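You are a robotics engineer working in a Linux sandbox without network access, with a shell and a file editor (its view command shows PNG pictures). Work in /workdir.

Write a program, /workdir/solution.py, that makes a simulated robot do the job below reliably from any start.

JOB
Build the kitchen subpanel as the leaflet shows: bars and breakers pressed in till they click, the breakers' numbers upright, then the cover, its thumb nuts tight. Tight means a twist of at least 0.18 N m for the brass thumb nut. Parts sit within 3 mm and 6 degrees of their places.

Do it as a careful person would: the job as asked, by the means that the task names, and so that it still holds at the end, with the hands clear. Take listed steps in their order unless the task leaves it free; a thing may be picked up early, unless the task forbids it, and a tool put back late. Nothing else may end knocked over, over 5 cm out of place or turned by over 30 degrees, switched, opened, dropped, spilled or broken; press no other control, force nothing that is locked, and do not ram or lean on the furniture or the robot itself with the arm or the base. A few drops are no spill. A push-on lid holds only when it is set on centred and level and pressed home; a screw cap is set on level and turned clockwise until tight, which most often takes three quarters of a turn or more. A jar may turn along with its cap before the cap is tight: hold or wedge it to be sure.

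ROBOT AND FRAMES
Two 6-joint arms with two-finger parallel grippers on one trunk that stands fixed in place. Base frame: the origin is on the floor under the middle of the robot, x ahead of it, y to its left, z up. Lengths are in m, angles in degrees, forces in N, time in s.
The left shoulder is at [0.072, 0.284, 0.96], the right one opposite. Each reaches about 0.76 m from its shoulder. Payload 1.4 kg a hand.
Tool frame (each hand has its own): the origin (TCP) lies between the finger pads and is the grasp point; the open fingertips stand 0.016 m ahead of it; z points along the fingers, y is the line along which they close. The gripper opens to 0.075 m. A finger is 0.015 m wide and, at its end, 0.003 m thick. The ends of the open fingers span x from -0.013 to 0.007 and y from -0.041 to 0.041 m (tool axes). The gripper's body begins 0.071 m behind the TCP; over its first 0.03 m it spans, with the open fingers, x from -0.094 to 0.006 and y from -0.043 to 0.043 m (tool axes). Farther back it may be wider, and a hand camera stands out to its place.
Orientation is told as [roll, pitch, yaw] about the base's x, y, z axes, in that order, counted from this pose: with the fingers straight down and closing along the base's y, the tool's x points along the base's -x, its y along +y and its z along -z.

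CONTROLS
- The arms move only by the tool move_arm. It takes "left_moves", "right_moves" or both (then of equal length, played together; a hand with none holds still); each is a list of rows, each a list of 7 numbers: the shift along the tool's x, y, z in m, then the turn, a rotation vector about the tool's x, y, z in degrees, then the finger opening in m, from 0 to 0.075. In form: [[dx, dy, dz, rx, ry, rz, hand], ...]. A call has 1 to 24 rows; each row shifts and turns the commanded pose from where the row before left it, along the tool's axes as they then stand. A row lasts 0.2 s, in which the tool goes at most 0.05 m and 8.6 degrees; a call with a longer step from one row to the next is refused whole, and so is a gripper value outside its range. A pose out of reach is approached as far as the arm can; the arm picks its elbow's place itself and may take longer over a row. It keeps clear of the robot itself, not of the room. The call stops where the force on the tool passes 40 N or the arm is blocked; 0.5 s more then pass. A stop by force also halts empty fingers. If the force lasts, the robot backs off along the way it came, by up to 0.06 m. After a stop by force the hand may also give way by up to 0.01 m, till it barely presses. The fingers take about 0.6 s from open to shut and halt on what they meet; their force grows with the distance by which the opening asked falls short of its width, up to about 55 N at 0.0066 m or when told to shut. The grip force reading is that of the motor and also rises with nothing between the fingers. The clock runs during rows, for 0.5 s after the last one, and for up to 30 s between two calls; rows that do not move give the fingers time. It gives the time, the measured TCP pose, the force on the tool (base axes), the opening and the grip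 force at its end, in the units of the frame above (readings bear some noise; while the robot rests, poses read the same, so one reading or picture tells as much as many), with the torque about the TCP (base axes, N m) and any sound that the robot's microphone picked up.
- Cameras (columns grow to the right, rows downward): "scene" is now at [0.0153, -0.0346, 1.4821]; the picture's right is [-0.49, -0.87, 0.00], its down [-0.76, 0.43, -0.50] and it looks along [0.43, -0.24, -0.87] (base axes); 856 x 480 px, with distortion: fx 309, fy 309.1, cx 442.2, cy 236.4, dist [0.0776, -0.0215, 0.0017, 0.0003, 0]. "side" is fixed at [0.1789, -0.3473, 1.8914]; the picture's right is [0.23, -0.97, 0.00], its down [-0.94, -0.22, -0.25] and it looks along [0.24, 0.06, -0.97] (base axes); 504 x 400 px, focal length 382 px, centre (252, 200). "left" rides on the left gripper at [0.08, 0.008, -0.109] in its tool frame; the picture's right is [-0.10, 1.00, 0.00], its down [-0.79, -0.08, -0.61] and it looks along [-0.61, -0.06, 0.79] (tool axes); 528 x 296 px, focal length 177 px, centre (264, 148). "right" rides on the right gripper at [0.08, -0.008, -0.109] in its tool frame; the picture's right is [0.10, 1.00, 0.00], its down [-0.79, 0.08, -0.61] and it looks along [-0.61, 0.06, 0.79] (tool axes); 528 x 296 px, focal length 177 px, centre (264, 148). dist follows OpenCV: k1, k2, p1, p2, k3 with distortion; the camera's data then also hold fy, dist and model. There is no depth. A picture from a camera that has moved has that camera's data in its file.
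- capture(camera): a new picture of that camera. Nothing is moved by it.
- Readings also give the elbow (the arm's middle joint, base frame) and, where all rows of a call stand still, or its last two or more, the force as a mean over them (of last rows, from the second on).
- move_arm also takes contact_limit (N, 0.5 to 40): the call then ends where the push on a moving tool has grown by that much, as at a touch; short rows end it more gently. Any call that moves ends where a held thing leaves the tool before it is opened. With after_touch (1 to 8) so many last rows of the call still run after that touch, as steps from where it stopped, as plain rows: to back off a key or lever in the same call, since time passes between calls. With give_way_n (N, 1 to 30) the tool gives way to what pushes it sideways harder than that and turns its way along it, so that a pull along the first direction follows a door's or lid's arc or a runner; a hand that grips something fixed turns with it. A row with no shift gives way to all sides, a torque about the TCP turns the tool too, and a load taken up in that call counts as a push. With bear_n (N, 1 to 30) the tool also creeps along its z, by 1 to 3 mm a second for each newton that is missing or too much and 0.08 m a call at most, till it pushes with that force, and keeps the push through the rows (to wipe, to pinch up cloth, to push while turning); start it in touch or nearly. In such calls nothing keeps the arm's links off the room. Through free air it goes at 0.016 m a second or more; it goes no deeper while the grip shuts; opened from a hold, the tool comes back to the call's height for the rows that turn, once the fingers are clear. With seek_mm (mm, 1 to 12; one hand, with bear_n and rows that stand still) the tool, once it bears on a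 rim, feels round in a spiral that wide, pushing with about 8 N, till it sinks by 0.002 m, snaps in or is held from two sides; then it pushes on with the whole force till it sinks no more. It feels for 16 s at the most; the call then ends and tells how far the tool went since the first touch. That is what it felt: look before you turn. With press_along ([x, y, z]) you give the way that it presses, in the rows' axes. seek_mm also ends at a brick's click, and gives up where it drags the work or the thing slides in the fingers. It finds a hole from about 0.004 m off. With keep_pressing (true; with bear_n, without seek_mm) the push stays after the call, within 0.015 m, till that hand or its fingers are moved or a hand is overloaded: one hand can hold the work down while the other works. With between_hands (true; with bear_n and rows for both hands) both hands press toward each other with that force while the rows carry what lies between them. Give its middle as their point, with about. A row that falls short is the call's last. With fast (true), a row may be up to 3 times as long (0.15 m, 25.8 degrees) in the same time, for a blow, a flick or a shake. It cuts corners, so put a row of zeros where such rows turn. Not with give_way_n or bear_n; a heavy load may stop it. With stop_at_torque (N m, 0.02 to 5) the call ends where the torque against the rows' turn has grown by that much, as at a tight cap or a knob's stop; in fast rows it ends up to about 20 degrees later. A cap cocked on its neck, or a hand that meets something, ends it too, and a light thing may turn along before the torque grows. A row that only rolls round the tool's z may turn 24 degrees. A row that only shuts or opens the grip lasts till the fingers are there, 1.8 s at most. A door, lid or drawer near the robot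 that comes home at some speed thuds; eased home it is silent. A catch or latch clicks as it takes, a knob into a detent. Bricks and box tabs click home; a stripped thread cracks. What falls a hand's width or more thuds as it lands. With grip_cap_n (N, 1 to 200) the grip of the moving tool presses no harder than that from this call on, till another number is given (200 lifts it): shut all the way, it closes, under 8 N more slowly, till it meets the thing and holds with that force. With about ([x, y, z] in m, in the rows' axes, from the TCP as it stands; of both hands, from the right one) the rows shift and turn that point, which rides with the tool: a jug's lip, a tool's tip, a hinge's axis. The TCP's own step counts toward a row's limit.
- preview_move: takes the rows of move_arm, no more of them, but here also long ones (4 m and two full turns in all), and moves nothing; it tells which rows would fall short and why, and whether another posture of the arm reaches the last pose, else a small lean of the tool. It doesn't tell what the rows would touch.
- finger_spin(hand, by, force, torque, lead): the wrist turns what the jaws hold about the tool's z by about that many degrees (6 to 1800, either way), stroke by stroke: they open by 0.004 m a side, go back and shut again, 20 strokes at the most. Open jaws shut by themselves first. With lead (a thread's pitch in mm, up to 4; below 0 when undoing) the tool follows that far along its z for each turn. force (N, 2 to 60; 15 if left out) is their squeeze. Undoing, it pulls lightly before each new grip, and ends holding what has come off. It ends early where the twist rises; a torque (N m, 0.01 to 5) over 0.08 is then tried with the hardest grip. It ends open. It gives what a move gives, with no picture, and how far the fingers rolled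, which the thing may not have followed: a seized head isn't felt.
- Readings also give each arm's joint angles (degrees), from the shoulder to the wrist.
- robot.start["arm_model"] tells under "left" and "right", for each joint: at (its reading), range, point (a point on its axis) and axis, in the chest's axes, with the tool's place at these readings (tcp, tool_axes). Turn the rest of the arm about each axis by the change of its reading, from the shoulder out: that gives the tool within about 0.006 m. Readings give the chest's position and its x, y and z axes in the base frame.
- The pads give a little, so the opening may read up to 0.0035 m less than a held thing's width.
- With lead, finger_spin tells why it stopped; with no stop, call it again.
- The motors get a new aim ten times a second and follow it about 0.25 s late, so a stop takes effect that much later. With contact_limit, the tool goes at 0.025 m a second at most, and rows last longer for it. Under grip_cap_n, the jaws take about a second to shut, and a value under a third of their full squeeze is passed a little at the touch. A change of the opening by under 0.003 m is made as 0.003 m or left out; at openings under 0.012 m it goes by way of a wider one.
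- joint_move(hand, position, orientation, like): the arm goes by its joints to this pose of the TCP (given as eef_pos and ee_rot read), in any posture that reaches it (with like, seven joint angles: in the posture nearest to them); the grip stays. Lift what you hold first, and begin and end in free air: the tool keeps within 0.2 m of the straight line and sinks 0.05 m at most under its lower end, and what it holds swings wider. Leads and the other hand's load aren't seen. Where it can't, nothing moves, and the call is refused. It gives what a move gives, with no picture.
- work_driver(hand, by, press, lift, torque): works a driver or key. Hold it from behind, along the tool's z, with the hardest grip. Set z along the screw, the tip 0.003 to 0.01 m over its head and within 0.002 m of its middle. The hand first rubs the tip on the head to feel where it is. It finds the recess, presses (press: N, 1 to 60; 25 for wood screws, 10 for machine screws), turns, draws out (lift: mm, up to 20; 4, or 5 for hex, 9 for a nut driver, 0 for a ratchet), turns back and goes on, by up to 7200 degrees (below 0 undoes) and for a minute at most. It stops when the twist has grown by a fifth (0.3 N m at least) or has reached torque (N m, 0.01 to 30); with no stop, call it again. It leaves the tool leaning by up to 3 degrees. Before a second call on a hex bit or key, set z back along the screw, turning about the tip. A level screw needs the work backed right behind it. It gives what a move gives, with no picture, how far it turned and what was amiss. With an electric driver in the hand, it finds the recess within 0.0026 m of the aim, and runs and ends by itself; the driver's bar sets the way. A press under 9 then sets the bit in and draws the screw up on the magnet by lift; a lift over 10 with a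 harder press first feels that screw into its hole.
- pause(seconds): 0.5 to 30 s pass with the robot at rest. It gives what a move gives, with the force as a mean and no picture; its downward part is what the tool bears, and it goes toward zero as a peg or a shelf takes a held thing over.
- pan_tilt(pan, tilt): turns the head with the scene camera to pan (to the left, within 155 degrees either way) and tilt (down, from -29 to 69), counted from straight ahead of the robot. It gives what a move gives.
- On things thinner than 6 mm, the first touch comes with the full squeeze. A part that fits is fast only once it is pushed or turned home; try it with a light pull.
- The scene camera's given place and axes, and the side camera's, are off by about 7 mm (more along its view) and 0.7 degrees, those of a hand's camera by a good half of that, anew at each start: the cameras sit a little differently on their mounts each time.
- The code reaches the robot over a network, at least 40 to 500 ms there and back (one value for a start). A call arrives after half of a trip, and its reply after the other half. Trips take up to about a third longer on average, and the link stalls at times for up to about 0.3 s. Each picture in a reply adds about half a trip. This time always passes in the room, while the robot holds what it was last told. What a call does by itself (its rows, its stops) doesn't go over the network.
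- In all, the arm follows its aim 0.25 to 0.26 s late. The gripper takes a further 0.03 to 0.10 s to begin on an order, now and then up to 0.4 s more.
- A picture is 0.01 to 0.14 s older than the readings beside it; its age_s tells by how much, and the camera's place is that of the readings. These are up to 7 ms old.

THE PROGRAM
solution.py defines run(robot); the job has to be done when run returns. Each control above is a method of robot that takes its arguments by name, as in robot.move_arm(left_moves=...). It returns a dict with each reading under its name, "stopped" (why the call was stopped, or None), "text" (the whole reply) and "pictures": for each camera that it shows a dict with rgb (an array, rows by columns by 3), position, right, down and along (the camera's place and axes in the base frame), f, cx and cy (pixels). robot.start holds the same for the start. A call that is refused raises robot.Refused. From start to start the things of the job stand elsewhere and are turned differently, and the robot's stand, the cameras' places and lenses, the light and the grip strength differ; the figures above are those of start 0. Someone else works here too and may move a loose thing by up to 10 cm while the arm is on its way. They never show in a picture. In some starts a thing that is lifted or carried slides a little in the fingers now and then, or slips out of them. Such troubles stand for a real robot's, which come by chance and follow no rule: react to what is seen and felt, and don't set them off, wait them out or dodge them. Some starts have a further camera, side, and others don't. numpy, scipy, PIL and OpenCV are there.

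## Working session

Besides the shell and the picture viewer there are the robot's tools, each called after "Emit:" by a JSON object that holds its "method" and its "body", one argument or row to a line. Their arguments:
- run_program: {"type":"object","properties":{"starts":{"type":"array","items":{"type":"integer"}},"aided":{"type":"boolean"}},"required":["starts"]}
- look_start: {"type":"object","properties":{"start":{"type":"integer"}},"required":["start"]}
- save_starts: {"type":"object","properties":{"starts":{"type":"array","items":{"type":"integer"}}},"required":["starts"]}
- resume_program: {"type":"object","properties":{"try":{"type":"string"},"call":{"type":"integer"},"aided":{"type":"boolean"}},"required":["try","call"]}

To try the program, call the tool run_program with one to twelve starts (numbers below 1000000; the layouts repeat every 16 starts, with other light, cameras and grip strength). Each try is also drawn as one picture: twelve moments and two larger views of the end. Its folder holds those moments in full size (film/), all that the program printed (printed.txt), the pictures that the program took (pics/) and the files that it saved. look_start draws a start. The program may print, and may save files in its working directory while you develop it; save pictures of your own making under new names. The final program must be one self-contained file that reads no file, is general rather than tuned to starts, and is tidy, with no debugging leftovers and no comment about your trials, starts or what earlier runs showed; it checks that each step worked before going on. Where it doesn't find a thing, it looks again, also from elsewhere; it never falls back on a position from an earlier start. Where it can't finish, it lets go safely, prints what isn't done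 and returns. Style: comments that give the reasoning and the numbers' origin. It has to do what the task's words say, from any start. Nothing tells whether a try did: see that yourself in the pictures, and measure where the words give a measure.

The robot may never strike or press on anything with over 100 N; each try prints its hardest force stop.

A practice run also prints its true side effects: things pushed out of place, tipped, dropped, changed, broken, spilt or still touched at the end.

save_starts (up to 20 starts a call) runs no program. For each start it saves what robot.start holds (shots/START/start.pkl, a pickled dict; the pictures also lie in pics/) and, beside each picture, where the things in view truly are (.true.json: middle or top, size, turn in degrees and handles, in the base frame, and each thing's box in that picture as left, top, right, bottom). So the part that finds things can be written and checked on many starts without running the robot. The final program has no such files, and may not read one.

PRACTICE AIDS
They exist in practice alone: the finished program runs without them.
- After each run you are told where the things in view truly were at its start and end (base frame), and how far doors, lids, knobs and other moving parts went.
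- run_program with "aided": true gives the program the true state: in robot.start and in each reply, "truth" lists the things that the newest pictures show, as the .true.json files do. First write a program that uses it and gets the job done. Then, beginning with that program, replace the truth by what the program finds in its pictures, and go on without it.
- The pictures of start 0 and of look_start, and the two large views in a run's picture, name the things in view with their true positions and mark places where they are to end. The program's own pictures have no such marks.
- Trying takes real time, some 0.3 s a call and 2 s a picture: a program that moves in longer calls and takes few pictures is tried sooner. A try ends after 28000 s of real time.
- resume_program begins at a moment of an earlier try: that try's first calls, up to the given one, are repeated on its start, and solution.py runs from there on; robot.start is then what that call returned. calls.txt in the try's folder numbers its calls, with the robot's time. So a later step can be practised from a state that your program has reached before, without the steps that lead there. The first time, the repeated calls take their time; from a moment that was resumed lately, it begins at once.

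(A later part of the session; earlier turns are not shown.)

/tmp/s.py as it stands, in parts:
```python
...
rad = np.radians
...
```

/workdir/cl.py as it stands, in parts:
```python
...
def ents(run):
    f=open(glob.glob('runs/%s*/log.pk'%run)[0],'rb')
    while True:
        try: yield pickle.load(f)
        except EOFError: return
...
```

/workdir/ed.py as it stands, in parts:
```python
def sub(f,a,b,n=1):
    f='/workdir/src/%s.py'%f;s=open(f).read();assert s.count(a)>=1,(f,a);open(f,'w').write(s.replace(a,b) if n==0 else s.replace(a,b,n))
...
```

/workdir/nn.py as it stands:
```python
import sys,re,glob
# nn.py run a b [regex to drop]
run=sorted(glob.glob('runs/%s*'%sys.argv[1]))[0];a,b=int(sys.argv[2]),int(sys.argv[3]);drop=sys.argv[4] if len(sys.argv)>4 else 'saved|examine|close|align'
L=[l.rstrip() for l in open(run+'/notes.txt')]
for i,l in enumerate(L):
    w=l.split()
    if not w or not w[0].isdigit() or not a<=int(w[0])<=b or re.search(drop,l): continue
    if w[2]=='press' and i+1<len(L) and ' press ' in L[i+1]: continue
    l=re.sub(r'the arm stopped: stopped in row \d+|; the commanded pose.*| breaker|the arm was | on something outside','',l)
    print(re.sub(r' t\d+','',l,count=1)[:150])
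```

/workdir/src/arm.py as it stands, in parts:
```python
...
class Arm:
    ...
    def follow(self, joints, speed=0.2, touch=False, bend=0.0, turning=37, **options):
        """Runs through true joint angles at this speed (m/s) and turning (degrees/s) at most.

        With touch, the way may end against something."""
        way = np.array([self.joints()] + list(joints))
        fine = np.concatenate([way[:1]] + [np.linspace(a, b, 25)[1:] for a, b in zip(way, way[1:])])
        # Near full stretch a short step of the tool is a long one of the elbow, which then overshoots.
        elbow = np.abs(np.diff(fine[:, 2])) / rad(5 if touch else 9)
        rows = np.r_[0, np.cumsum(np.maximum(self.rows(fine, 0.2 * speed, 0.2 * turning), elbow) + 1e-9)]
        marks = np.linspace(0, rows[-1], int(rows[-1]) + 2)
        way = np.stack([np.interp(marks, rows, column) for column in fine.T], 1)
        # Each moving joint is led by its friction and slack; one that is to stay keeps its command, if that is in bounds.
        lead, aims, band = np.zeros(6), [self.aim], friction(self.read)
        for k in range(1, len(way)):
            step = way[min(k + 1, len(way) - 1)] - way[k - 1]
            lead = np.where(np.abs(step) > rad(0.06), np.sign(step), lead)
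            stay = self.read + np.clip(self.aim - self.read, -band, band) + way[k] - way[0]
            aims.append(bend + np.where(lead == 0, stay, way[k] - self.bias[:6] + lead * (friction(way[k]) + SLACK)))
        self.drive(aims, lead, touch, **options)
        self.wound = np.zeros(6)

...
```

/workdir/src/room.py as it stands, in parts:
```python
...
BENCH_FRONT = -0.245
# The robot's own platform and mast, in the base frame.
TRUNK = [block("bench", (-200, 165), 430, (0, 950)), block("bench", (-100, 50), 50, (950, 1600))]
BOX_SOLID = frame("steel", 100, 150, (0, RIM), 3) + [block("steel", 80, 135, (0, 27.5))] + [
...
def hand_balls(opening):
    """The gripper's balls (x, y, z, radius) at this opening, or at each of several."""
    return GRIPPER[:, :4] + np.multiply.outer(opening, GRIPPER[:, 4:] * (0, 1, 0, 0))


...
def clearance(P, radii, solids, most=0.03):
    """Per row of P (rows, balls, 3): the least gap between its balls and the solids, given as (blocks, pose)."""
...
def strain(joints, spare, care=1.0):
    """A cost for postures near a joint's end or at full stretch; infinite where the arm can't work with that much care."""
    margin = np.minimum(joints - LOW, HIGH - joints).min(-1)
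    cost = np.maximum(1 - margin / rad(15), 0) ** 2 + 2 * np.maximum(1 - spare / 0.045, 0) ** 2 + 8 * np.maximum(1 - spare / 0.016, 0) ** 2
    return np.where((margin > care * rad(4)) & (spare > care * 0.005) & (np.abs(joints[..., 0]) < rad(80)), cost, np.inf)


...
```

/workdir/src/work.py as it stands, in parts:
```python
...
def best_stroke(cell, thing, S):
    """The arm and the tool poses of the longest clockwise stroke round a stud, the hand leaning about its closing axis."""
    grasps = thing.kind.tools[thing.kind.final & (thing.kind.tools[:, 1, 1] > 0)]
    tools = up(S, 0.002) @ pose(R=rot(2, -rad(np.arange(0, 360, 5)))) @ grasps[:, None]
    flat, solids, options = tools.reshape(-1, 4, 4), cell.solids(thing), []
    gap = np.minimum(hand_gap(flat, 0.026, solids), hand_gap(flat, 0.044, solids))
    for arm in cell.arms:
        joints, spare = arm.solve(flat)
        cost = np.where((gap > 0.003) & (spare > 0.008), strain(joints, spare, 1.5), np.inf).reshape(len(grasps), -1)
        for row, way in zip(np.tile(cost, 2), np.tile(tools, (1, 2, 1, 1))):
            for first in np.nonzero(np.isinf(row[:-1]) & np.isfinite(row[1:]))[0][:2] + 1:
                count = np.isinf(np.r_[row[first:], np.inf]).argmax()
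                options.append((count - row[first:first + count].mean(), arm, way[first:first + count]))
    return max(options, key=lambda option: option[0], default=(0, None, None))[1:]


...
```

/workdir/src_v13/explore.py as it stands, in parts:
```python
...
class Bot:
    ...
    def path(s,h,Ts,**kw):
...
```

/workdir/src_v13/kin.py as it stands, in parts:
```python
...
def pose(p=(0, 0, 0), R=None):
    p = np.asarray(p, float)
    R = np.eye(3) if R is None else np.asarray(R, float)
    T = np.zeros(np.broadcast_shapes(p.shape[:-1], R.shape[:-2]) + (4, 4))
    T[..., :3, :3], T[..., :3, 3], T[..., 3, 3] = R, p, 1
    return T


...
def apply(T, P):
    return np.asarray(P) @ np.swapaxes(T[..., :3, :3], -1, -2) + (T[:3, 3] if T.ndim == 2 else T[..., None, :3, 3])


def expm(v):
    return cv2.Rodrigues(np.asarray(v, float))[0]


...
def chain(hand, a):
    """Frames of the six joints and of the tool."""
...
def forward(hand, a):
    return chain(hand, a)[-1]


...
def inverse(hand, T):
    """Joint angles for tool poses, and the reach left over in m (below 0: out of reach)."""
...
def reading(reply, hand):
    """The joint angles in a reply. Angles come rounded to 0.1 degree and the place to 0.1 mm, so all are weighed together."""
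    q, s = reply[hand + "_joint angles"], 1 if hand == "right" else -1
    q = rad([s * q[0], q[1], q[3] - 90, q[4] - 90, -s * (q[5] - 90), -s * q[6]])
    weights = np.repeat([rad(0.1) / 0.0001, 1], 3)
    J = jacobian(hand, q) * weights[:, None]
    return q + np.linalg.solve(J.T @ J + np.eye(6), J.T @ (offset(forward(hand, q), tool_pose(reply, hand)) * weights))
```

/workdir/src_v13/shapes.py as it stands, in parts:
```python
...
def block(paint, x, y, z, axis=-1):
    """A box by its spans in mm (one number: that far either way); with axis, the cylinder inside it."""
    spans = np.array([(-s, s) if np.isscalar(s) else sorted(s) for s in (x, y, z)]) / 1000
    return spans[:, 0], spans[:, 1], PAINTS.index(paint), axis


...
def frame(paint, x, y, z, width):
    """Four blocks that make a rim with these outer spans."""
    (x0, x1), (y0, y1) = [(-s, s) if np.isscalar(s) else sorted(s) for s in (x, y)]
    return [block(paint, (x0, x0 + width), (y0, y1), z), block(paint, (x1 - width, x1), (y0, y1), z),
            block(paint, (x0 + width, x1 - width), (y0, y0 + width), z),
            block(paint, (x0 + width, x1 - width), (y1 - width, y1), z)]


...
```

```bash
cd /workdir; cat src/kin.py; cat cl.py
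```

```text
import contextlib
import functools

import numpy as np
import cv2
import scipy.linalg
from scipy.spatial.transform import Rotation

rad = np.radians


def rot(axis, angle):
    """Rotation matrix (or a stack of them) about axis 0, 1 or 2."""
    angle = np.asarray(angle, float)
    R = np.zeros(angle.shape + (3, 3))
    i, j = (axis + 1) % 3, (axis + 2) % 3
    R[..., axis, axis] = 1
    R[..., i, i] = R[..., j, j] = np.cos(angle)
    R[..., j, i] = np.sin(angle)
    R[..., i, j] = -np.sin(angle)
    return R


def pose(p=(0, 0, 0), R=None):
    p = np.asarray(p, float)
    R = np.eye(3) if R is None else np.asarray(R, float)
    T = np.zeros(np.broadcast_shapes(p.shape[:-1], R.shape[:-2]) + (4, 4))
    T[..., :3, :3], T[..., :3, 3], T[..., 3, 3] = R, p, 1
    return T


def inv(T):
    Rt = np.swapaxes(T[..., :3, :3], -1, -2)
    return pose(-(Rt @ T[..., :3, 3:])[..., 0], Rt)


def apply(T, P):
    return np.asarray(P) @ np.swapaxes(T[..., :3, :3], -1, -2) + (T[:3, 3] if T.ndim == 2 else T[..., None, :3, 3])


def expm(v):
    return cv2.Rodrigues(np.asarray(v, float))[0]


def logm(R):
    return Rotation.from_matrix(R).as_rotvec()


def twist(v):
    return pose(v[:3], expm(v[3:6]))


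DOWN = np.diag([-1.0, 1.0, -1.0])
BASE = {"left": np.array([0.06, 0.3, 0.96]), "right": np.array([0.06, -0.3, 0.96])}
SHOULDER, UPPER, FORE, WRIST, HAND, CRANK = 0.02, 0.264, (0.245, 0.06), 0.074, 0.1663, 0.044
AXES = (2, 1, 1, 1, 0, 2)
LOW = rad([-148, -88, -88, -178, -88, -118])
HIGH = rad([148, 118, 85, -2, 88, 118])


def chain(hand, a):
    """Frames of the six joints and of the tool."""
    a = np.asarray(a, float)
    T, out = np.eye(4), []
    for k, p in enumerate([BASE[hand], (SHOULDER, 0, 0), (0, 0, UPPER), (FORE[0], 0, FORE[1]), (0, 0, -WRIST), (0, 0, 0)]):
        T = T @ pose(p, rot(AXES[k], a[..., k]))
        out.append(T)
    return out + [T @ pose((-CRANK, 0, -HAND), DOWN)]


def forward(hand, a):
    return chain(hand, a)[-1]


def jacobian(hand, a, point=(0, 0, 0)):
    """The shift of a point (tool frame) and the turn, in the base's axes, per radian of each joint."""
    frames = chain(hand, a)
    tip = (frames[-1][..., :3, :3] @ np.asarray(point, float)[..., None])[..., 0] + frames[-1][..., :3, 3]
    return np.stack([np.concatenate([np.cross(F[..., :3, k], tip - F[..., :3, 3]), F[..., :3, k]], -1) for F, k in zip(frames, AXES)], -1)


def offset(A, B, point=(0, 0, 0)):
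    """The shift of a point and the turn, in the base's axes, from pose A to pose B."""
    return np.r_[apply(B, point) - apply(A, point), logm(B[:3, :3] @ A[:3, :3].T)]


def inverse(hand, T):
    """Joint angles for tool poses, and the reach left over in m (below 0: out of reach)."""
    R = T[..., :3, :3] @ DOWN
    W = T[..., :3, 3] + R @ np.array([CRANK, 0, HAND]) - BASE[hand]
    a1 = np.arctan2(W[..., 1], W[..., 0])
    M = rot(2, -a1) @ R
    a5 = -np.arcsin(np.clip(M[..., 1, 2], -1, 1))
    phi = np.arctan2(M[..., 0, 2], M[..., 2, 2])
    a6 = np.arctan2(M[..., 1, 0], M[..., 1, 1])
    r = np.hypot(W[..., 0], W[..., 1]) - SHOULDER + WRIST * np.sin(phi)
    z = W[..., 2] + WRIST * np.cos(phi)
    fore, d = np.hypot(*FORE), np.hypot(r, z)
    bend = np.arccos(np.clip((d * d - UPPER ** 2 - fore ** 2) / (2 * UPPER * fore), -1, 1))
    a2 = np.arctan2(r, z) - np.arctan2(fore * np.sin(bend), UPPER + fore * np.cos(bend))
    a3 = bend - np.arctan2(*FORE)
    return np.stack([a1, a2, a3, phi - a2 - a3, a5, a6], -1), UPPER + fore - d


def tool_pose(reply, hand):
    R = Rotation.from_euler("xyz", reply[hand + "_ee_rot"], degrees=True).as_matrix() @ DOWN
    return pose(reply[hand + "_eef_pos"], R)


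def reading(reply, hand):
    """The joint angles in a reply. Angles come rounded to 0.1 degree and the place to 0.1 mm, so all are weighed together."""
    q, s = reply[hand + "_joint angles"], 1 if hand == "right" else -1
    q = rad([s * q[0], q[1], q[3] - 90, q[4] - 90, -s * (q[5] - 90), -s * q[6]])
    weights = np.repeat([rad(0.1) / 0.0001, 1], 3)
    J = jacobian(hand, q) * weights[:, None]
    return q + np.linalg.solve(J.T @ J + np.eye(6), J.T @ (offset(forward(hand, q), tool_pose(reply, hand)) * weights))
import sys,glob,pickle
import numpy as np
def ents(run):
    f=open(glob.glob('runs/%s*/log.pk'%run)[0],'rb')
    while True:
        try: yield pickle.load(f)
        except EOFError: return
if __name__=='__main__':
  run,a,b=sys.argv[1],int(sys.argv[2]),int(sys.argv[3])
  for e in ents(run):
    if a<=e['n']<=b:
        if e['call']=='move_arm':
            h='left' if 'left_moves' in e['kw'] else 'right';r=e['r'];M=np.array(e['kw'][h+'_moves'])
            print(e['n'],h[0],len(M),{k:v for k,v in e['kw'].items() if 'moves' not in k} or '',(np.array(r[h+'_eef_pos'])*1e3).round().astype(int).tolist(),np.round(r[h+'_ee_rot']).astype(int).tolist(),'w%.1f/%.0f g%.0f'%(r[h+'_gripper_width']*1e3,M[-1,6]*1e3,r[h+'_gripper_force']),'F',np.round(r[h+'_ft_force']).astype(int).tolist(),r.get('heard') or '',(r['stopped'] or '')[11:70])
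        else: print(e['n'],e['call'],e.get('cam',''))
    if e['n']>b: break
```

```bash
cd /workdir; cat > oor.py <<'EOF'
import sys,glob,os;sys.path[:0]=['/workdir/src']
from work import *
from cl import ents
for d in sorted(glob.glob('runs/04[0-5]_*')):
    run=os.path.basename(d)
    try:
      prev=None
      for e in ents(run):
        if e['call']!='move_arm': continue
        r=e['r'];h='left' if 'left_moves' in e['kw'] else 'right'
        ks=[k for k in r if 'out of reach' in k]
        if ks:
            q=reading(r,h);T=forward(h,q)
            fr=chain(h,q)
            print(run,e['n'],h,np.degrees(q).round(),'spare %.0f'%(inverse(h,T)[1]*1e3),'trunk gap %.0f'%(1e3*clearance(apply(T[None],hand_balls(r[h+'_gripper_width'])[:,:3]),GRIPPER[:,3],[(TRUNK,np.eye(4))],.2)[0]),'wrist',(fr[4][:3,3]*1e3).round(),str(r[ks[0]])[:150])
    except Exception as x: print(run,x)
EOF
python oor.py | cut -c1-330 | head -40
```

```text
041_start37 1089 left [ -7.  70. -56. -39. -45. -66.] spare 8 trunk gap 200 wrist [608. 229. 983.] row 1 (row 1: the arm can't take that pose from this posture; short by 0.0 m and 5.0 degrees)
041_start38 246 left [-71.  51. -13. -66.  46.  61.] spare 76 trunk gap -3 wrist [ 220. -163.  957.] row 6 (row 6: the arm would meet the robot's body; short by 0.008 m and 0.0 degrees)
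045_start125 1446 right [ 59.  33.  17. -50. -39. -90.] spare 162 trunk gap 4 wrist [248.  15. 959.] row 17 (row 17: the arm would meet the robot's body; short by 0.011 m and 1.0 degrees)
045_start125 1450 right [ 60.  29.  15. -45. -40. -90.] spare 154 trunk gap 5 wrist [247.  17. 989.] row 1 (row 1: the arm would meet the robot's body; short by 0.008 m and 0.0 degrees)
```

```bash
cd /workdir; python cl.py 045_start116 1350 1392 | cut -c1-200; python nn.py 045_start116 1345 1392 | cut -c1-170
```

```text
1350 r 1  [634, -183, 824] [4, 32, -104] w39.8/40 g0 F [3, -1, 0]  
1351 r 5  [631, -197, 877] [5, 32, -104] w39.8/40 g0 F [-4, 0, -1]  
1352 r 1  [631, -198, 880] [5, 32, -104] w43.7/44 g0 F [6, 1, -1]  
1353 r 24  [621, -206, 864] [2, -40, 66] w43.7/44 g0 F [-2, 1, 0]  
1354 r 1  [626, -205, 866] [-4, -41, 75] w43.7/44 g0 F [-10, 0, -1]  
1355 capture right
1356 r 5  [608, -197, 822] [5, -39, 70] w43.7/44 g0 F [-3, -2, -5]  row 4 (right hand): the force on the tool passed its limit 
1357 r 1  [621, -197, 841] [0, -40, 73] w43.7/44 g0 F [11, -1, 0]  
1358 r 4  [624, -197, 910] [-7, -41, 77] w43.7/44 g0 F [11, 0, 2]  
1359 r 1  [625, -197, 912] [-8, -41, 78] w43.7/44 g0 F [7, 0, 0]  
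1360 r 2  [634, -205, 875] [-4, -40, 71] w43.7/44 g0 F [5, 0, 2]  
1361 capture right
1362 r 5  [634, -187, 817] [-2, -40, 70] w43.7/44 g0 F [11, 0, 1]  
1363 r 1 {'grip_cap_n': 25} [633, -186, 817] [-2, -41, 70] w25.2/0 g26 F [-6, 0, 0]  
1364 r 20 {'stop_at_torque': 0.2} [630, -167, 821] [5, -40, -50] w25.0/0 g25 F [2, 1, -2]  
1365 r 1 {'grip_cap_n': 200} [634, -169, 828] [6, -42, -50] w43.9/44 g0 F [-2, -2, -1]  
1366 r 17  [640, -188, 837] [-5, -42, 72] w43.9/44 g0 F [-13, 0, 0]  
1367 r 1 {'grip_cap_n': 25} [634, -187, 831] [-2, -41, 70] w24.5/0 g25 F [-10, 1, 0]  
1368 r 21 {'stop_at_torque': 0.2} [630, -168, 832] [5, -42, -49] w24.5/0 g25 F [-5, -2, 0]  
1369 r 1 {'grip_cap_n': 200} [632, -168, 830] [5, -42, -49] w44.5/44 g0 F [-6, -3, 0]  
1370 r 17  [646, -188, 839] [-6, -42, 72] w44.5/44 g1 F [-12, 1, 1]  
1371 r 1 {'grip_cap_n': 25} [634, -190, 819] [-1, -40, 69] w25.0/0 g26 F [-11, 0, 0]  
1372 r 21 {'stop_at_torque': 0.2} [627, -168, 821] [5, -40, -44] w24.8/0 g25 F [6, 2, 2]  row 20 (right hand): the torque grew by the amount asked; t
1373 r 1 {'grip_cap_n': 200} [627, -169, 820] [4, -40, -44] w43.7/44 g0 F [5, 2, 1]  
1374 r 16  [643, -188, 837] [-6, -42, 73] w43.7/44 g0 F [-3, 0, 0]  
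1375 r 1 {'grip_cap_n': 200} [633, -188, 822] [-2, -41, 70] w25.0/0 g53 F [-7, -1, 0]  
1376 r 17 {'stop_at_torque': 0.3} [628, -182, 826] [-1, -41, 45] w25.0/0 g52 F [4, 0, 0]  
1377 r 1 {'grip_cap_n': 200} [627, -182, 826] [0, -41, 44] w43.9/44 g0 F [4, 0, 0]  
1378 r 5  [644, -189, 839] [-6, -42, 73] w43.9/44 g1 F [0, 1, 2]  
1379 r 1 {'grip_cap_n': 25} [635, -190, 820] [-1, -40, 70] w25.4/0 g26 F [9, 0, 2]  
1380 r 21 {'stop_at_torque': 0.2} [628, -165, 819] [4, -40, -49] w25.4/0 g25 F [-11, -5, 1]  
1381 r 1 {'grip_cap_n': 200} [627, -166, 819] [4, -40, -49] w44.3/44 g0 F [-7, -3, 1]  
1382 r 17  [639, -194, 836] [-4, -41, 70] w44.3/44 g0 F [-11, -1, 4]  
1383 r 1 {'grip_cap_n': 25} [630, -195, 817] [0, -40, 68] w23.2/0 g23 F [-4, -1, 2]  
1384 r 21 {'stop_at_torque': 0.2} [616, -155, 819] [2, -38, -45] w0.0/0 g29 F [2, 2, 1]  row 21 (right hand): the held thing left the tool; the comm
1385 r 1 {'grip_cap_n': 200} [610, -163, 821] [-2, -39, -42] w43.7/44 g0 F [8, 4, 2]  
1386 r 1  [611, -162, 820] [-1, -39, -43] w43.7/44 g0 F [-9, -4, 1]  
1387 r 4  [611, -162, 858] [0, -39, -43] w43.7/44 g0 F [-12, -6, 0]  
1388 r 1  [611, -162, 858] [-1, -39, -43] w43.7/44 g0 F [-7, -4, 0]  
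1389 r 18  [631, -208, 872] [-3, -40, 70] w43.7/44 g0 F [-12, 0, -1]  
1390 capture right
1391 r 5  [632, -185, 818] [-1, -41, 70] w43.7/44 g0 F [10, 0, 3]  
1392 r 1 {'grip_cap_n': 25} [633, -185, 820] [-2, -41, 70] w25.2/0 g27 F [12, -1, 2]  
1348 down [-0.9 1.3 -0.2 -2.5 1.0 0.8] [-0.9 1.1 -0.4 -2.6 1.1 0.7] [-0.5 1.1 0.2 -2.6 1.0 0.7]
1348 felt (0, 0) -8.2 -7.8 elev 87
1349 watch [-0.1 -0.3 -0.9 -2.4 0.8 0.6] held 0.99 [2.6 0.0 1.6 -0.0 -0.8 -0.0]  923 0.85 T[0.0 -0.0 0.8]
1355 nut height [0.2 -0.0 6.1] 0.90 1540 0.81 T[-0.0 0.0 5.5]
1356 SETBACK thumb nut stopped in row 4 (right hand): the force on the tool passed its limit at 40 N (the readings are from after the stop)
1361 nut height [0.1 0.0 6.2] 0.90 1574 0.83 T[-0.0 0.0 5.5]
1364 stroke 25 False w 25.0 f 25 tz -0.04 [10.5 -4.2 4.3 0.6 2.0 -0.6] None
1368 stroke 25 False w 24.5 f 25 tz 0.08 [2.6 -4.0 -3.2 1.0 0.7 -1.1] None
1372 stroke 25 True w 24.8 f 25 tz -0.03 [11.4 -6.0 3.6 -2.4 2.6 -4.7] None
1376 stroke 200 False w 25.0 f 52 tz 0.06 [7.5 4.9 1.8 -1.6 1.7 -0.2] None
1380 stroke 25 False w 25.4 f 25 tz 0.07 [13.1 -3.8 3.3 1.4 1.9 -0.8] None
1384 stroke 25 False w 0.0 f 29 tz 0.02 [24.4 -5.5 -7.0 0.8 4.2 -4.3] None
1385 SETBACK thumb nut stopped in row 21 (right hand): the held thing left the tool
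1390 nut height [0.1 0.0 4.7] 0.89 1565 0.82 T[-0.0 0.0 4.5]
```

```bash
cd /workdir; cat > swing.py <<'EOF'
import sys,glob,os;sys.path[:0]=['/workdir/src']
from work import *
from cl import ents
rows=[]
for d in sorted(glob.glob('runs/045_*')):
    run=os.path.basename(d);last={}
    for e in ents(run):
        r=e['r'] if 'r' in e else None
        if not r or 'left_eef_pos' not in r: continue
        for h in list(last):
            p=last.pop(h)
            moving=e['call']=='move_arm' and h+'_moves' in e['kw'] and (np.abs(np.array(e['kw'][h+'_moves'])[:,:6]).max()>0)
            if moving: continue
            gripping=e['call']=='move_arm' and h+'_moves' in e['kw']
            dq=np.degrees(reading(r,h)-reading(p['r'],h));dp=np.linalg.norm(np.array(r[h+'_eef_pos'])-p['r'][h+'_eef_pos'])*1e3
            q=reading(p['r'],h);sp=inverse(h,forward(h,q))[1]*1e3
            rows.append((run,p['n'],dp,np.abs(dq).max(),sp,gripping,r[h+'_gripper_force'],len(p['kw'][h+'_moves'])))
        if e['call']=='move_arm' and not r['stopped']:
            h='left' if 'left_moves' in e['kw'] else 'right'
            if np.abs(np.array(e['kw'][h+'_moves'])[:,:6]).max()>0: last[h]=e
A=np.array([r[2:] for r in rows],float)
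for lo,hi in((-99,8),(8,12),(12,16),(16,22),(22,30),(30,45),(45,80),(80,999)):
  for g in (0,1):
    m=(A[:,2]>=lo)&(A[:,2]<hi)&(A[:,3]==g)
    if m.any(): print(lo,hi,'grip' if g else 'other',m.sum(),'p50 %.1f p90 %.1f p99 %.1f max %.1f'%(*np.percentile(A[m,0],[50,90,99]),A[m,0].max()),'n>4:',(A[m,0]>4).sum())
print([(r[0][4:],r[1],round(r[2]),round(r[4])) for r in rows if r[2]>7][:60])
EOF
python swing.py
```

```text
-99 8 other 1 p50 3.9 p90 3.9 p99 3.9 max 3.9 n>4: 0
-99 8 grip 24 p50 1.9 p90 5.7 p99 7.3 max 7.5 n>4: 4
8 12 other 3 p50 0.2 p90 0.4 p99 0.4 max 0.4 n>4: 0
8 12 grip 157 p50 1.6 p90 5.7 p99 21.4 max 23.2 n>4: 33
12 16 other 1 p50 0.4 p90 0.4 p99 0.4 max 0.4 n>4: 0
12 16 grip 281 p50 1.6 p90 4.6 p99 13.0 max 20.3 n>4: 36
16 22 other 6 p50 0.6 p90 1.9 p99 2.4 max 2.4 n>4: 0
16 22 grip 152 p50 1.3 p90 3.7 p99 7.4 max 13.6 n>4: 13
22 30 other 7 p50 0.5 p90 2.2 p99 2.7 max 2.7 n>4: 0
22 30 grip 130 p50 1.4 p90 3.5 p99 6.5 max 6.7 n>4: 9
30 45 other 31 p50 0.4 p90 1.3 p99 3.3 max 3.9 n>4: 0
30 45 grip 204 p50 1.1 p90 3.5 p99 6.2 max 6.9 n>4: 17
45 80 other 27 p50 0.4 p90 1.1 p99 1.4 max 1.4 n>4: 0
45 80 grip 327 p50 0.8 p90 2.7 p99 5.6 max 7.1 n>4: 12
80 999 other 311 p50 0.3 p90 0.9 p99 1.3 max 3.0 n>4: 0
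80 999 grip 1435 p50 0.6 p90 2.4 p99 5.8 max 10.9 n>4: 54
[('start114', 728, 7, 47), ('start114', 1200, 14, 18), ('start114', 1371, 8, 14), ('start116', 1364, 8, 17), ('start116', 1366, 9, 13), ('start116', 1370, 23, 10), ('start116', 1374, 17, 13), ('start116', 1378, 22, 10), ('start116', 1382, 21, 12), ('start116', 1395, 9, 15), ('start116', 1399, 19, 11), ('start116', 1407, 20, 13), ('start116', 1411, 21, 11), ('start116', 1415, 8, 12), ('start116', 1419, 13, 15), ('start116', 1423, 21, 11), ('start116', 1427, 13, 15), ('start121', 528, 11, 148), ('start121', 564, 8, 154), ('start121', 1089, 8, 151), ('start121', 1635, 8, 152), ('start121', 1787, 9, 150), ('start121', 1937, 7, 154), ('start122', 1167, 11, 271), ('start122', 1422, 8, 11), ('start122', 1526, 8, 12), ('start122', 1550, 9, 12), ('start123', 1696, 8, 13), ('start124', 703, 7, 18), ('start125', 769, 8, 5), ('start125', 1386, 8, 8), ('start125', 1580, 7, 13)]
```

```bash
cd /workdir; cat > t9.py <<'EOF'
import sys;sys.path[:0]=['/workdir/src']
from work import *
from cl import ents
for e in ents('045_start116'):
    if e['n'] in (1362,1363,1369,1370,1371,1378,1379):
        q=reading(e['r'],'right');print(e['n'],np.degrees(q).round(1),'%.0f'%(inverse('right',forward('right',q))[1]*1e3))
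    if e['n']==1369: T=forward('right',q)
    if e['n']==1370:
        for r in e['kw']['right_moves']:
            T=T@pose(r[:3],expm(rad(np.array(r[3:6]))));j,s=inverse('right',T);print('   ',np.degrees(j).round(1),'%.0f'%(s*1e3))
    if e['n']>1380: break
EOF
python t9.py
```

```text
1362 [  4.7  68.5 -51.1 -39.1  35.   57.3] 12
1363 [  4.8  68.2 -50.6 -39.3  35.2  57.2] 13
1369 [ 19.6  66.6 -49.9 -39.7 -36.  -59.6] 14
1370 [  4.5  67.8 -53.8 -38.8  35.2  57.6] 10
    [ 18.7  61.7 -42.6 -46.2 -33.7 -54.3] 22
    [ 18.1  57.3 -33.7 -54.9 -30.6 -46.5] 35
    [ 17.3  53.9 -26.8 -62.1 -26.7 -38.6] 47
    [ 16.5  51.4 -21.6 -67.9 -22.4 -31.2] 58
    [ 15.5  49.6 -17.9 -72.2 -17.7 -24.1] 66
    [ 14.4  48.3 -15.1 -75.4 -12.7 -17.3] 72
    [ 13.3  47.5 -13.5 -77.4  -7.5 -10.7] 76
    [ 12.2  47.1 -12.7 -78.3  -2.2  -4.3] 77
    [ 11.   48.7 -13.5 -77.5   3.1   2.1] 76
    [  9.9  49.2 -14.5 -76.2   8.4   8.6] 73
    [  8.8  50.2 -16.5 -73.9  13.6  15.2] 69
    [  7.7  51.7 -19.6 -70.3  18.5  22.1] 62
    [  6.8  53.7 -23.7 -65.6  23.1  29.3] 53
    [  6.   56.4 -29.4 -59.4  27.2  36.8] 43
    [  5.2  60.1 -36.9 -51.7  30.9  44.8] 30
    [  4.7  64.7 -46.1 -43.   33.7  52.3] 18
    [  4.4  69.6 -56.  -34.7  35.5  58. ] 8
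1371 [  4.5  69.9 -54.5 -36.5  35.2  57.7] 9
1378 [  4.4  67.4 -53.2 -38.9  35.4  58. ] 10
1379 [  4.4  70.2 -55.2 -35.9  35.1  58.1] 9
```

```bash
cd /workdir; cat ed.py; cat > e55.py <<'EOF'
from ed import *
sub('arm','''        # Near full stretch a short step of the tool is a long one of the elbow, which then overshoots.
        elbow = np.abs(np.diff(fine[:, 2])) / rad(5 if touch else 9)
''','''        # Near full stretch a short step of the tool is a long one of the elbow. It slows down, to be at rest for the readings.
        elbow = np.abs(np.diff(fine[:, 2]))
        elbow /= np.minimum(rad(2) + 0.4 * elbow[::-1].cumsum()[::-1], rad(5 if touch else 9))
''')
sub('work','(gap > 0.003) & (spare > 0.008), strain(joints, spare, 1.5)','(gap > 0.003) & (spare > 0.016), strain(joints, spare, 1.5)')
sub('room','''# The robot's own platform and mast, in the base frame.
TRUNK = [block("bench", (-200, 165), 430, (0, 950))''','''# The robot's own platform and mast, in the base frame, with the centimetre that it keeps away from them.
TRUNK = [block("bench", (-200, 175), 430, (0, 950))''')
EOF
python e55.py; sed -n 1,349p src/search.py
```

```text
def sub(f,a,b,n=1):
    f='/workdir/src/%s.py'%f;s=open(f).read();assert s.count(a)>=1,(f,a);open(f,'w').write(s.replace(a,b) if n==0 else s.replace(a,b,n))
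def cut(f,a,b,new):
    f='/workdir/src/%s.py'%f;s=open(f).read();i=s.index(a);j=s.index(b,i) if b else len(s);open(f,'w').write(s[:i]+new+s[j:])
from cell import *

BENCH_TOP = [block("bench", (1000 * BENCH_FRONT, 215), (-660, 600), (-1, 0))]
# The cartons are masked with 15 mm to spare: a yellow one's edge would pass for brass.
CLUTTER = FURNISHINGS + [(FURNISHINGS[-1][0] - 0.015, FURNISHINGS[-1][1] + 0.015)]
FAR = 9.0


def head_picture(cell, pan):
    for arm in cell.arms:
        cell.park(arm)
    cell.robot.pan_tilt(pan=float(pan), tilt=52)
    cam = Camera(cell.robot, "scene")
    for arm in cell.arms:
        joints = chain(arm.hand, arm.joints())
        links = np.concatenate([np.linspace(a[:3, 3], b[:3, 3], 5) for a, b in zip(joints, joints[1:])])
        cover_up(cam.hidden, cam, [([block("body", 60, 60, 60)], pose(p)) for p in links])
    return cam


def find_box(cell):
    """Finds the box by its copper and its edges. Its pose as the head camera gives it anchors all that follows."""
    look, rng = Look(BOX, "copper"), np.random.default_rng(0)
    for pan in (-5, -30, 20, -15, 10):
        cam = head_picture(cell, pan)
        P = cam.on_plane(np.stack(np.meshgrid(np.arange(cam.w), np.arange(cam.h)), -1), BENCH)
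        cam.free = FAR * (1 - cam.hidden) * (np.abs(P[..., 0] - 0.58) < 0.33) * (np.abs(P[..., 1]) < 0.75)
        # Wherever the robot stands, the strip 0.4 to 0.64 m ahead of it is mostly bare bench.
        weigh_colours(cam, bench_colour(cam.image[(np.abs(P[..., 0] - 0.52) < 0.12) & (np.abs(P[..., 1]) < 0.9)]))
        seeds = look.seeds([cam], [np.eye(4)], 12000, rng)
        seeds = seeds[seeds[:, 0, 0] > 0.85]
        if len(seeds):
            rough = look.climb([cam], seeds, rng)[0][0]
            root = diagonal(np.zeros((6, 0)), np.diag([0.008, 0.008, 0.004, 0.003, 0.003, 0.04]))
            fit = max((Fit(cam, [(BOX, pose(shift) @ rough)], [0], [0], root, BENCH)
                       for shift in ((0, 0, 0), (0, 0.012, 0), (0, -0.012, 0), (-0.008, 0, 0))), key=lambda f: f.share[0])
            if fit.share[0] > 0.45:
                T = fit.things[0][1]
                cell.box = pose((*T[:2, 3], BENCH), rot(2, logm(T[:3, :3])[2]))
                cam.T = cell.box @ inv(T) @ cam.T
                return cam
    return None


def head_view(cell, turn):
    """A picture from the head, turned by so many degrees from the box, with the camera's pose corrected by the box."""
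    cam = head_picture(cell, np.degrees(np.arctan2(cell.box[1, 3], cell.box[0, 3])) + turn)
    shapes, things = cell.scene()
    Fit(cam, shapes, [k for k, t in enumerate(things) if t is None or t.home], [], loose(0.005, 0.5), BENCH)
    return cam


def hand_view(cell, arm, target, eye):
    """A picture from a hand; target and eye are in the box's frame."""
    joints = cell.viewpoint(arm, apply(cell.box, target), apply(cell.box, eye))
    if joints is None:
        return []
    cell.travel(arm, joints)
    cam = arm.picture()
    cell.locate(arm, cam)
    return [cam]


def claim(cell, cam, *without):
    """Frees those pixels of a picture for the search that show bench top, or parts other than those known."""
    first = cam.bench is None
    if first:
        cam.bench = cover_up(np.zeros_like(cam.hidden), cam, [(BENCH_TOP, cell.box)]) * (1 - cam.hidden)
        cam.bench *= 1 - cover_up(np.zeros_like(cam.hidden), cam, [(CLUTTER + [block("steel", 103, 153, (0, RIM))], cell.box)])
    known = [([(lo - 0.002, hi + 0.002) for lo, hi, *_ in t.kind.blocks], t.T) for t in cell.things if t.T is not None and t not in without and t is not cell.held]
    cam.free, cam.explained = FAR * cam.bench * (1 - cover_up(np.zeros_like(cam.hidden), cam, known)), np.zeros_like(cam.hidden)
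    if first:
        # A picture with little bench in it goes by the last one of its camera that had enough.
        if np.count_nonzero(cam.free) > 6000:
            cell.bench_colours[cam.name] = bench_colour(cam.image[cam.free > 0])
        weigh_colours(cam, cell.bench_colours.get(cam.name, COLOURS[0, 0]))


def explain(cam, shapes, v, u):
    """For these pixels: the depth of the scene of known things, and the odds of the paint that it has there."""
    depth, paint, up, _ = cast(cam.T[:3, 3], cam.rays(np.c_[u, v]), shapes, BENCH)
    # Bench in deep shade looks like a side of it.
    return depth, np.maximum(cam.odds[v, u, 2 * paint + (up < 0.5)], np.where(paint == 0, cam.odds[v, u, 1], -100)) / 100


def claim_all(cell, cam, thing):
    """Frees for the search also what lies in or on the box and the known things."""
    claim(cell, cam, thing)
    shapes = [s for s, t in zip(*cell.scene()) if t is not thing]
    empty = np.zeros_like(cam.hidden)
    mask = cover_up(empty.copy(), cam, [(BENCH_TOP, cell.box)]) * (1 - cover_up(empty, cam, [(CLUTTER, cell.box)])) * (1 - cam.hidden)
    for v, u in np.array_split(np.array(np.nonzero(mask)), 24, 1):
        depth, odds = explain(cam, shapes, v, u)
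        cam.free[v, u], cam.explained[v, u] = depth + 0.002, np.maximum(odds, 0)
    # The known things' outlines are uncertain by a pixel.
    cam.explained = cv2.dilate(cam.explained, np.ones((2, 2)))


def detect(cell, cams, thing, near=None, within=0.15, askew=False):
    """The best-supported poses for a thing, the best first: resting on the bench, or with askew tilted and up to 8 cm higher."""
    # Only a fall leaves a thing in one of its dear ways to rest.
    look, rests, rng = look_of(thing.name), thing.kind.rests[thing.strayed | (thing.kind.fees < 1)], np.random.default_rng(0)
    for cam in cams:
        (claim_all if askew else claim)(cell, cam, thing)
    if askew:
        tilts = Rotation.from_rotvec(rng.normal(size=(3000, 3)) * rng.uniform(0, 0.5, (3000, 1))).as_matrix()
        rests = pose(rng.uniform(0, 0.08, (3000, 1)) * (0, 0, 1), tilts) @ rng.choice(rests, 3000)
    seeds = look.seeds(cams, rests, 15000 if askew else 3000, rng)
    if "nut" in thing.name:
        # How a flat nut is turned makes no odds; this way its many turns don't crowd out the other ways to lie.
        flat = np.abs(seeds[:, 2, 2]) > 0.999
        seeds[flat, :3, :3] = rot(1, np.pi * (seeds[flat, 2, 2] < 0))
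    if near is not None:
        seeds = seeds[np.linalg.norm(apply(seeds, look.middle[None])[:, 0] - near, axis=1) < within]
    # No thing stands inside another: its core, 8 mm in from each face, has to be clear of them all.
    core = look.middle + np.maximum(thing.kind.size / 2 - 0.008, 0) * (np.indices((3, 3, 3)).reshape(3, -1).T - 1)
    seeds = seeds[clearance(apply(seeds, core), np.zeros(len(core)), cell.solids(thing)[1:]) > -0.008 * askew]
    if near is None:
        for name, middle in cell.phantoms:
            seeds = seeds[(name != thing.name) | (np.linalg.norm(apply(seeds, look.middle[None])[:, 0] - middle, axis=1) > 0.025)]
    if not len(seeds):
        return []
    poses, scores, agreements = look.climb(cams, seeds, rng)
    for keep in (24, 6) if askew else ():
        seeds = np.concatenate([poses, seeds])
        poses, scores, agreements = look.climb(cams, seeds, rng, keep, (0, 0, 0))
    return list(poses[(agreements > (0.1 if askew else 0.2)) & (scores > 0.6 * scores[0])])


def weigh_poses(cell, arm, cam, thing, poses):
    """Draws the scene pixel by pixel with the thing at each pose.

    Returns per pose: by how much it beats the scene without the thing, per pixel of it, and the number of those pixels."""
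    mask = cover_up(np.zeros_like(cam.hidden), cam, [([(thing.shape.low, thing.shape.high)], T) for T in poses]) * (1 - cam.hidden)
    step = int(mask.sum() / 4000) + 1
    v, u = np.argwhere(mask)[::step].T
    behind, without = explain(cam, [s for s, t in zip(*cell.scene(cam, arm)) if t is not thing], v, u)
    rows = []
    for T in poses:
        dist, paint, up, which = cast(cam.T[:3, 3], cam.rays(np.c_[u, v]), [(thing.shape, T)], BENCH)
        front = (which == 0) & (dist < behind)
        rows.append((step * (cam.odds[v, u, 2 * paint + (up < 0.5)] / 100 - without)[front].sum(), step * front.sum()))
    return np.array(rows, float).T


def judge(cell, arm, cam, thing, poses, shift=0.004, turn=4, colours=1.0):
    """Fits a thing's edges to a picture from each of the poses.

    Returns the fitted poses, their merits (the colours weighted so), and whether both colours and edges bear each out."""
    old, found, shares = thing.T, [], np.zeros(len(poses))
    for k, thing.T in enumerate(poses):
        shares[k] = cell.refit(arm, cam, thing, shift, turn, 0 if thing.resting else turn + 1).share.max()
        found.append(thing.T)
    thing.T = old
    gains, areas = weigh_poses(cell, arm, cam, thing, found)
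    cell.last_judge = gains / (areas + 1), areas, shares  #dev
    # A bar has so many edges that up to half of them find a match in a wrong pose.
    least = [0.56 if "bar" in thing.name and not thing.kind.resting(T) else 0.3 for T in found]
    borne = (areas > 150) & (shares > least) & (gains / (areas + 1) + 2 * shares > 1.1)
    return np.array(found), colours * gains / (areas.max() + 1) + shares, borne


def alight(cell, cam, thing, T):
    """The nearest pose along the line of sight at which a thing at T comes to touch: one picture hardly tells its distance."""
    ray, depths = apply(T, thing.kind.middle) - cam.T[:3, 3], np.arange(-0.04, 0.04, 0.0015)
    poses, points, solids = pose(np.outer(depths, ray / np.linalg.norm(ray))) @ T, thing.shape.points[::3], cell.solids(thing)
    # A breaker's foot has a slot for its blade.
    solids[1] = [b for b in box_blocks() if "breaker" not in thing.name or PAINTS[b[2]] != "copper"], cell.box
    free = clearance(apply(poses, points), np.zeros(len(points)), solids, 0.003) > -0.0012
    touches = np.nonzero(free[:-1] & ~free[1:])[0]
    return poses[touches[np.abs(depths[touches]).argmin()]] if len(touches) else T


def grope(cell, arm, cam, thing, poses):
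    """The pose, near the given ones, of a thing that may lie askew; None if the picture bears none out."""
    def turned(T, axis, angles):
        middle = apply(T, thing.kind.middle)
        return [pose(middle, expm(rad(angle) * axis)) @ pose(-middle) @ T for angle in angles]

    T, long, best = poses[0], thing.kind.size.argmax(), (-np.inf,)
    # Most often it has rolled over, or slid along its length.
    for rolls, turns, slides in (((30, -30, 65, -65), (), (9, -9)), ((20, -20, 55, -55), (12, -12), ()), ((15, -15), (8, -8), (10, -10))):
        poses = [*poses, *turned(T, T[:3, long], rolls), *turned(T, np.eye(3)[2], turns), *[pose(s * T[:3, long] / 1000) @ T for s in slides]]
        found, merits, borne = judge(cell, arm, cam, thing, [T] + [alight(cell, cam, thing, T) for T in poses], 0.004, 6, 0.25)
        order = np.argsort(-merits)
        best = max(best, (merits[order[0]], found[order[0]], borne[order[0]]), key=lambda option: option[0])
        T, poses = best[1], found[order[:3]]
    note("grope", thing.name, "%.2f" % best[0], best[2], fmt(six(inv(cell.box) @ T), 0), truly(cell, thing, T))  #dev
    show(cell, cam, [T], thing)  #dev
    return T if best[2] else None


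def examine_askew(cell, arm, cam, thing):
    """Sets the pose of a thing that may lie askew by a close picture. Returns whether it is there."""
    T = grope(cell, arm, cam, thing, [thing.T] + detect(cell, [cam], thing, thing.middle, 0.04, True)[:4])
    thing.T = thing.T if T is None else T
    return T is not None


def lookalikes(thing, poses, cam):
    """The poses and those that colours hardly tell from them: a breaker's or fallen nut's ends swapped, a lying bar rolled over."""
    kind, eye, found = thing.kind, cam.T[:3, 3], list(poses)
    for T in poses:
        if "breaker" in thing.name:
            found.append(T @ pose(R=rot(2, np.pi)))
        elif "nut" in thing.name and thing.strayed:
            found.append(T @ pose(kind.middle, rot(0, np.pi)) @ pose(-kind.middle))
        elif "bar" in thing.name and kind.resting(T) and kind.rest(T) < 3:
            # Each shows its upper face at the same place in the picture.
            ray = apply(T, kind.middle) * (1, 1, 2) - (0, 0, BENCH) - eye
            for rest in kind.rests[:3]:
                top = eye + ray * (BENCH + 2 * apply(rest, kind.middle)[2] - eye[2]) / ray[2]
                found.append(pose((*top[:2], BENCH), rot(2, np.arctan2(-T[0, 1], T[1, 1]))) @ rest)
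    found, distinct = np.array(found), []
    middles = apply(found, kind.middle[None])[:, 0]
    for k, T in enumerate(found):
        if not (kind.alike(found[distinct], T) & (np.linalg.norm(middles[distinct] - middles[k], axis=1) < 0.004)).any():
            distinct.append(k)
    return found[distinct]


def decide(thing, poses, merits):
    """The number of the best pose. One view may not show which way a thing lies, so what earlier ones showed counts too."""
    merits = merits + (0 if thing.T is None else thing.lead * thing.kind.alike(poses, thing.T))
    merits -= 0.05 * (thing.kind.fees[thing.kind.rest(poses)] > 1)
    best = merits.argmax()
    thing.lead = min(merits[best] - merits[~thing.kind.alike(poses, poses[best])].max(initial=-9), 0.1 if thing.T is None else 0.25)
    return best


def examine(cell, arm, cam, thing, reach=0.02):
    """Sets a thing's pose by a close picture, seeking it within this reach. Returns whether it is there."""
    if not thing.resting and examine_askew(cell, arm, cam, thing):
        return True
    poses = lookalikes(thing, [thing.T] + detect(cell, [cam], thing, thing.middle, reach)[:4], cam)
    poses, merits, borne = judge(cell, arm, cam, thing, poses)
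    k = decide(thing, poses, merits)
    note("examine", thing.name, *[fmt(v, 2) for v in cell.last_judge[::2]], fmt(cell.last_judge[1][k], 0), k, borne[k], fmt(six(inv(thing.T) @ poses[k]), 0), "lead %.2f" % thing.lead)  #dev
    show(cell, cam, [poses[k]], thing)  #dev
    thing.T = poses[k] if borne[k] else thing.T
    return borne[k]


def confirm(cell, cams, thing, poses):
    """The best of the poses at the first place where one of the three pictures that show most of it bears that out; or None."""
    while poses:
        middles = apply(np.array(poses), thing.kind.middle[None])[:, 0]
        near = np.linalg.norm(middles - middles[0], axis=1) < 0.03
        shown = np.array([look_of(thing.name).score([cam], poses[0][None])[1][0] for cam in cams])
        rivals = lookalikes(thing, np.array(poses)[near], cams[shown.argmax()])
        verdicts = [judge(cell, None, cams[k], thing, rivals) for k in np.argsort(-shown)[:3] if shown[k]]
        best = decide(thing, rivals, sum((merits for _, merits, _ in verdicts), np.zeros(len(rivals))))
        for found, _, borne in verdicts:
            if borne[best]:
                return found[best]
        if not thing.kind.resting(poses[0]) and (T := grope(cell, None, cams[shown.argmax()], thing, rivals)) is not None:
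            return T
        poses = list(np.array(poses)[~near])
    return None


def refit_held(cell, arm, cam):
    """Finds the held thing's pose in the fingers. Returns the share of its edges that were found.

    Between flat pads it stays within a millimetre or two of where it was gripped, unless its weight has drawn it down."""
    thing, rng, tool = cell.held, np.random.default_rng(0), cam.T @ inv(arm.mount)
    shapes, things = cell.scene(cam, arm)
    k, gripped = things.index(thing), tool @ inv(cell.anchor)
    claim(cell, cam)
    cam.free = FAR * (1 - cam.hidden)
    downs = np.linspace(cell.down, -tool[2, :3], 9) * (1, 0, 1)
    downs /= np.linalg.norm(downs, axis=1, keepdims=True)
    shifts = (rot(1, rng.normal(size=1500) * 0.1) @ rng.choice(downs, 1500)[..., None])[..., 0] * rng.uniform(0.005, 0.035, (1500, 1))
    slides = tool @ pose(PAD + shifts, rot(1, rng.normal(size=1500) * 0.05)) @ pose(-PAD) @ inv(cell.anchor)
    # A bar's screws repeat every 10 mm, so it may have been gripped that far from where it seemed to be.
    firm = [gripped @ pose((0, y, 0)) for y in (0, 0.01, -0.01)[:3 if "bar" in thing.name and abs(cell.anchor[1, 1]) < 0.5 else 1]]
    starts = firm + [tool @ inv(cell.grasp)] * cell.slid + list(foremost(slides, look_of(thing.name).score([cam], slides)[0], 3, 0.006))
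    poses, shares, doubts = [], [], []
    for n, T in enumerate(starts):
        grasp, shapes[k] = inv(T) @ tool, (thing.shape, T)
        # Blur makes a thing look nearer or farther, so along the line of sight a picture hardly outweighs the pose at the grip.
        ray = (cam.T[:3, 3] - apply(T, thing.kind.middle)) @ T[:3, :3]
        slide = 0.0016 * (np.eye(3) - 0.5 * np.outer(ray, ray) / (ray @ ray)) if n < len(firm) else 0.003 * np.eye(3)
        turn = grasp[:3, :3] * rad([0.7, 3, 0.7])
        root = np.block([[slide @ grasp[:3, :3] * (1, 0.25, 1), np.cross(apply(grasp, PAD), turn.T).T], [np.zeros((3, 3)), turn]])
        fit = Fit(cam, shapes, [k], [k], diagonal(np.zeros((6, 0)), root), BENCH)
        moved = inv(tool) @ fit.things[k][1] @ cell.anchor
        shift = (apply(moved, PAD) - PAD) * (1, 0, 1)
        along = (downs @ shift).max()
        doubt = 2 * logm(moved[:3, :3])[1] ** 2
        if n < len(firm):
            doubt += 0.08 * bool(n) + 0.02 * (np.linalg.solve(root, fit.x[6:])[:3] ** 2).sum()
        else:
            doubt += 0.15 if along > 0.003 and np.sqrt(shift @ shift - along ** 2 + 1e-12) < 0.002 + 0.2 * along else np.inf
        poses.append(fit.things[k][1]), shares.append(fit.share[k]), doubts.append(doubt)
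    gains, areas = weigh_poses(cell, arm, cam, thing, poses)
    best = (gains / (areas.max() + 1) + shares - doubts).argmax()
    cell.last_held = (gains / (areas.max() + 1), np.array(shares), np.array(doubts), [inv(tool) @ T for T in poses], best)  #dev
    cell.grasp, cell.slid = inv(poses[best]) @ tool, int(best >= len(firm))
    if not cell.slid:
        cell.anchor = inv(firm[best]) @ tool
    return shares[best]


def survey_views(cell):
    """Pictures of the whole bench, in sets, each from other places than the one before."""
    left, right = cell.arms
    for shift in (0, 0.06, -0.05):
        cams = [head_view(cell, -18 + 250 * shift)]
        for arm, spots in ((left, ((0.14, 0.05), (-0.17, 0))), (right, ((0.14, -0.1), (0.08, -0.33), (-0.12, -0.42), (-0.16, -0.2)))):
            for x, y in spots:
                cams += hand_view(cell, arm, (x, y + shift, 0), (x - 0.03, y + 2 * shift, 0.26))
        yield cams


def find_missing(cell, cams, guess=False):
    """Looks in the pictures for each thing whose pose isn't known. One that has strayed may also lie askew or in the box.

    With guess, the likeliest pose will do where the pictures bear none out."""
    for thing in cell.things:
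        if thing.T is None:
            poses = detect(cell, cams, thing)[:4]
            T = confirm(cell, cams, thing, poses)
            if T is None and thing.strayed:
                askew = detect(cell, cams, thing, askew=True)[:4]
                T, poses = confirm(cell, cams, thing, askew), poses + askew
            if thing.strayed or T is None: note("find", thing.name, T is not None, len(poses), fmt(six(inv(cell.box) @ (poses[0] if T is None else T)), 0) if poses else "")  #dev
            thing.T = poses[0] if T is None and guess and poses else T
            for cam in cams[-1:] if thing.strayed and thing.T is not None else (): show(cell, cam, [thing.T], thing)  #dev
    return all(thing.T is not None for thing in cell.things)


def survey(cell, cams=()):
    """Looks over the bench till all things are found."""
    cams = list(cams)
    for k, more in enumerate(survey_views(cell)):
        cams = cams[-12:] + more
        if find_missing(cell, cams, k > 0):
            break


def look_again(cell, arm, thing, centre):
    """Finds a thing that is not where it was: first from above that place, then over the whole bench."""
    thing.T, thing.strayed, cams, (x, y, _) = None, True, [], apply(inv(cell.box), centre)
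    for dx, dy in ((-0.03, 0), (-0.08, 0.1), (-0.08, -0.1)):
        cams += hand_view(cell, arm, (x, y, 0), (x + dx, y + dy, 0.27))
    find_missing(cell, cams)
    if thing.T is None:
        survey(cell, cams)
```

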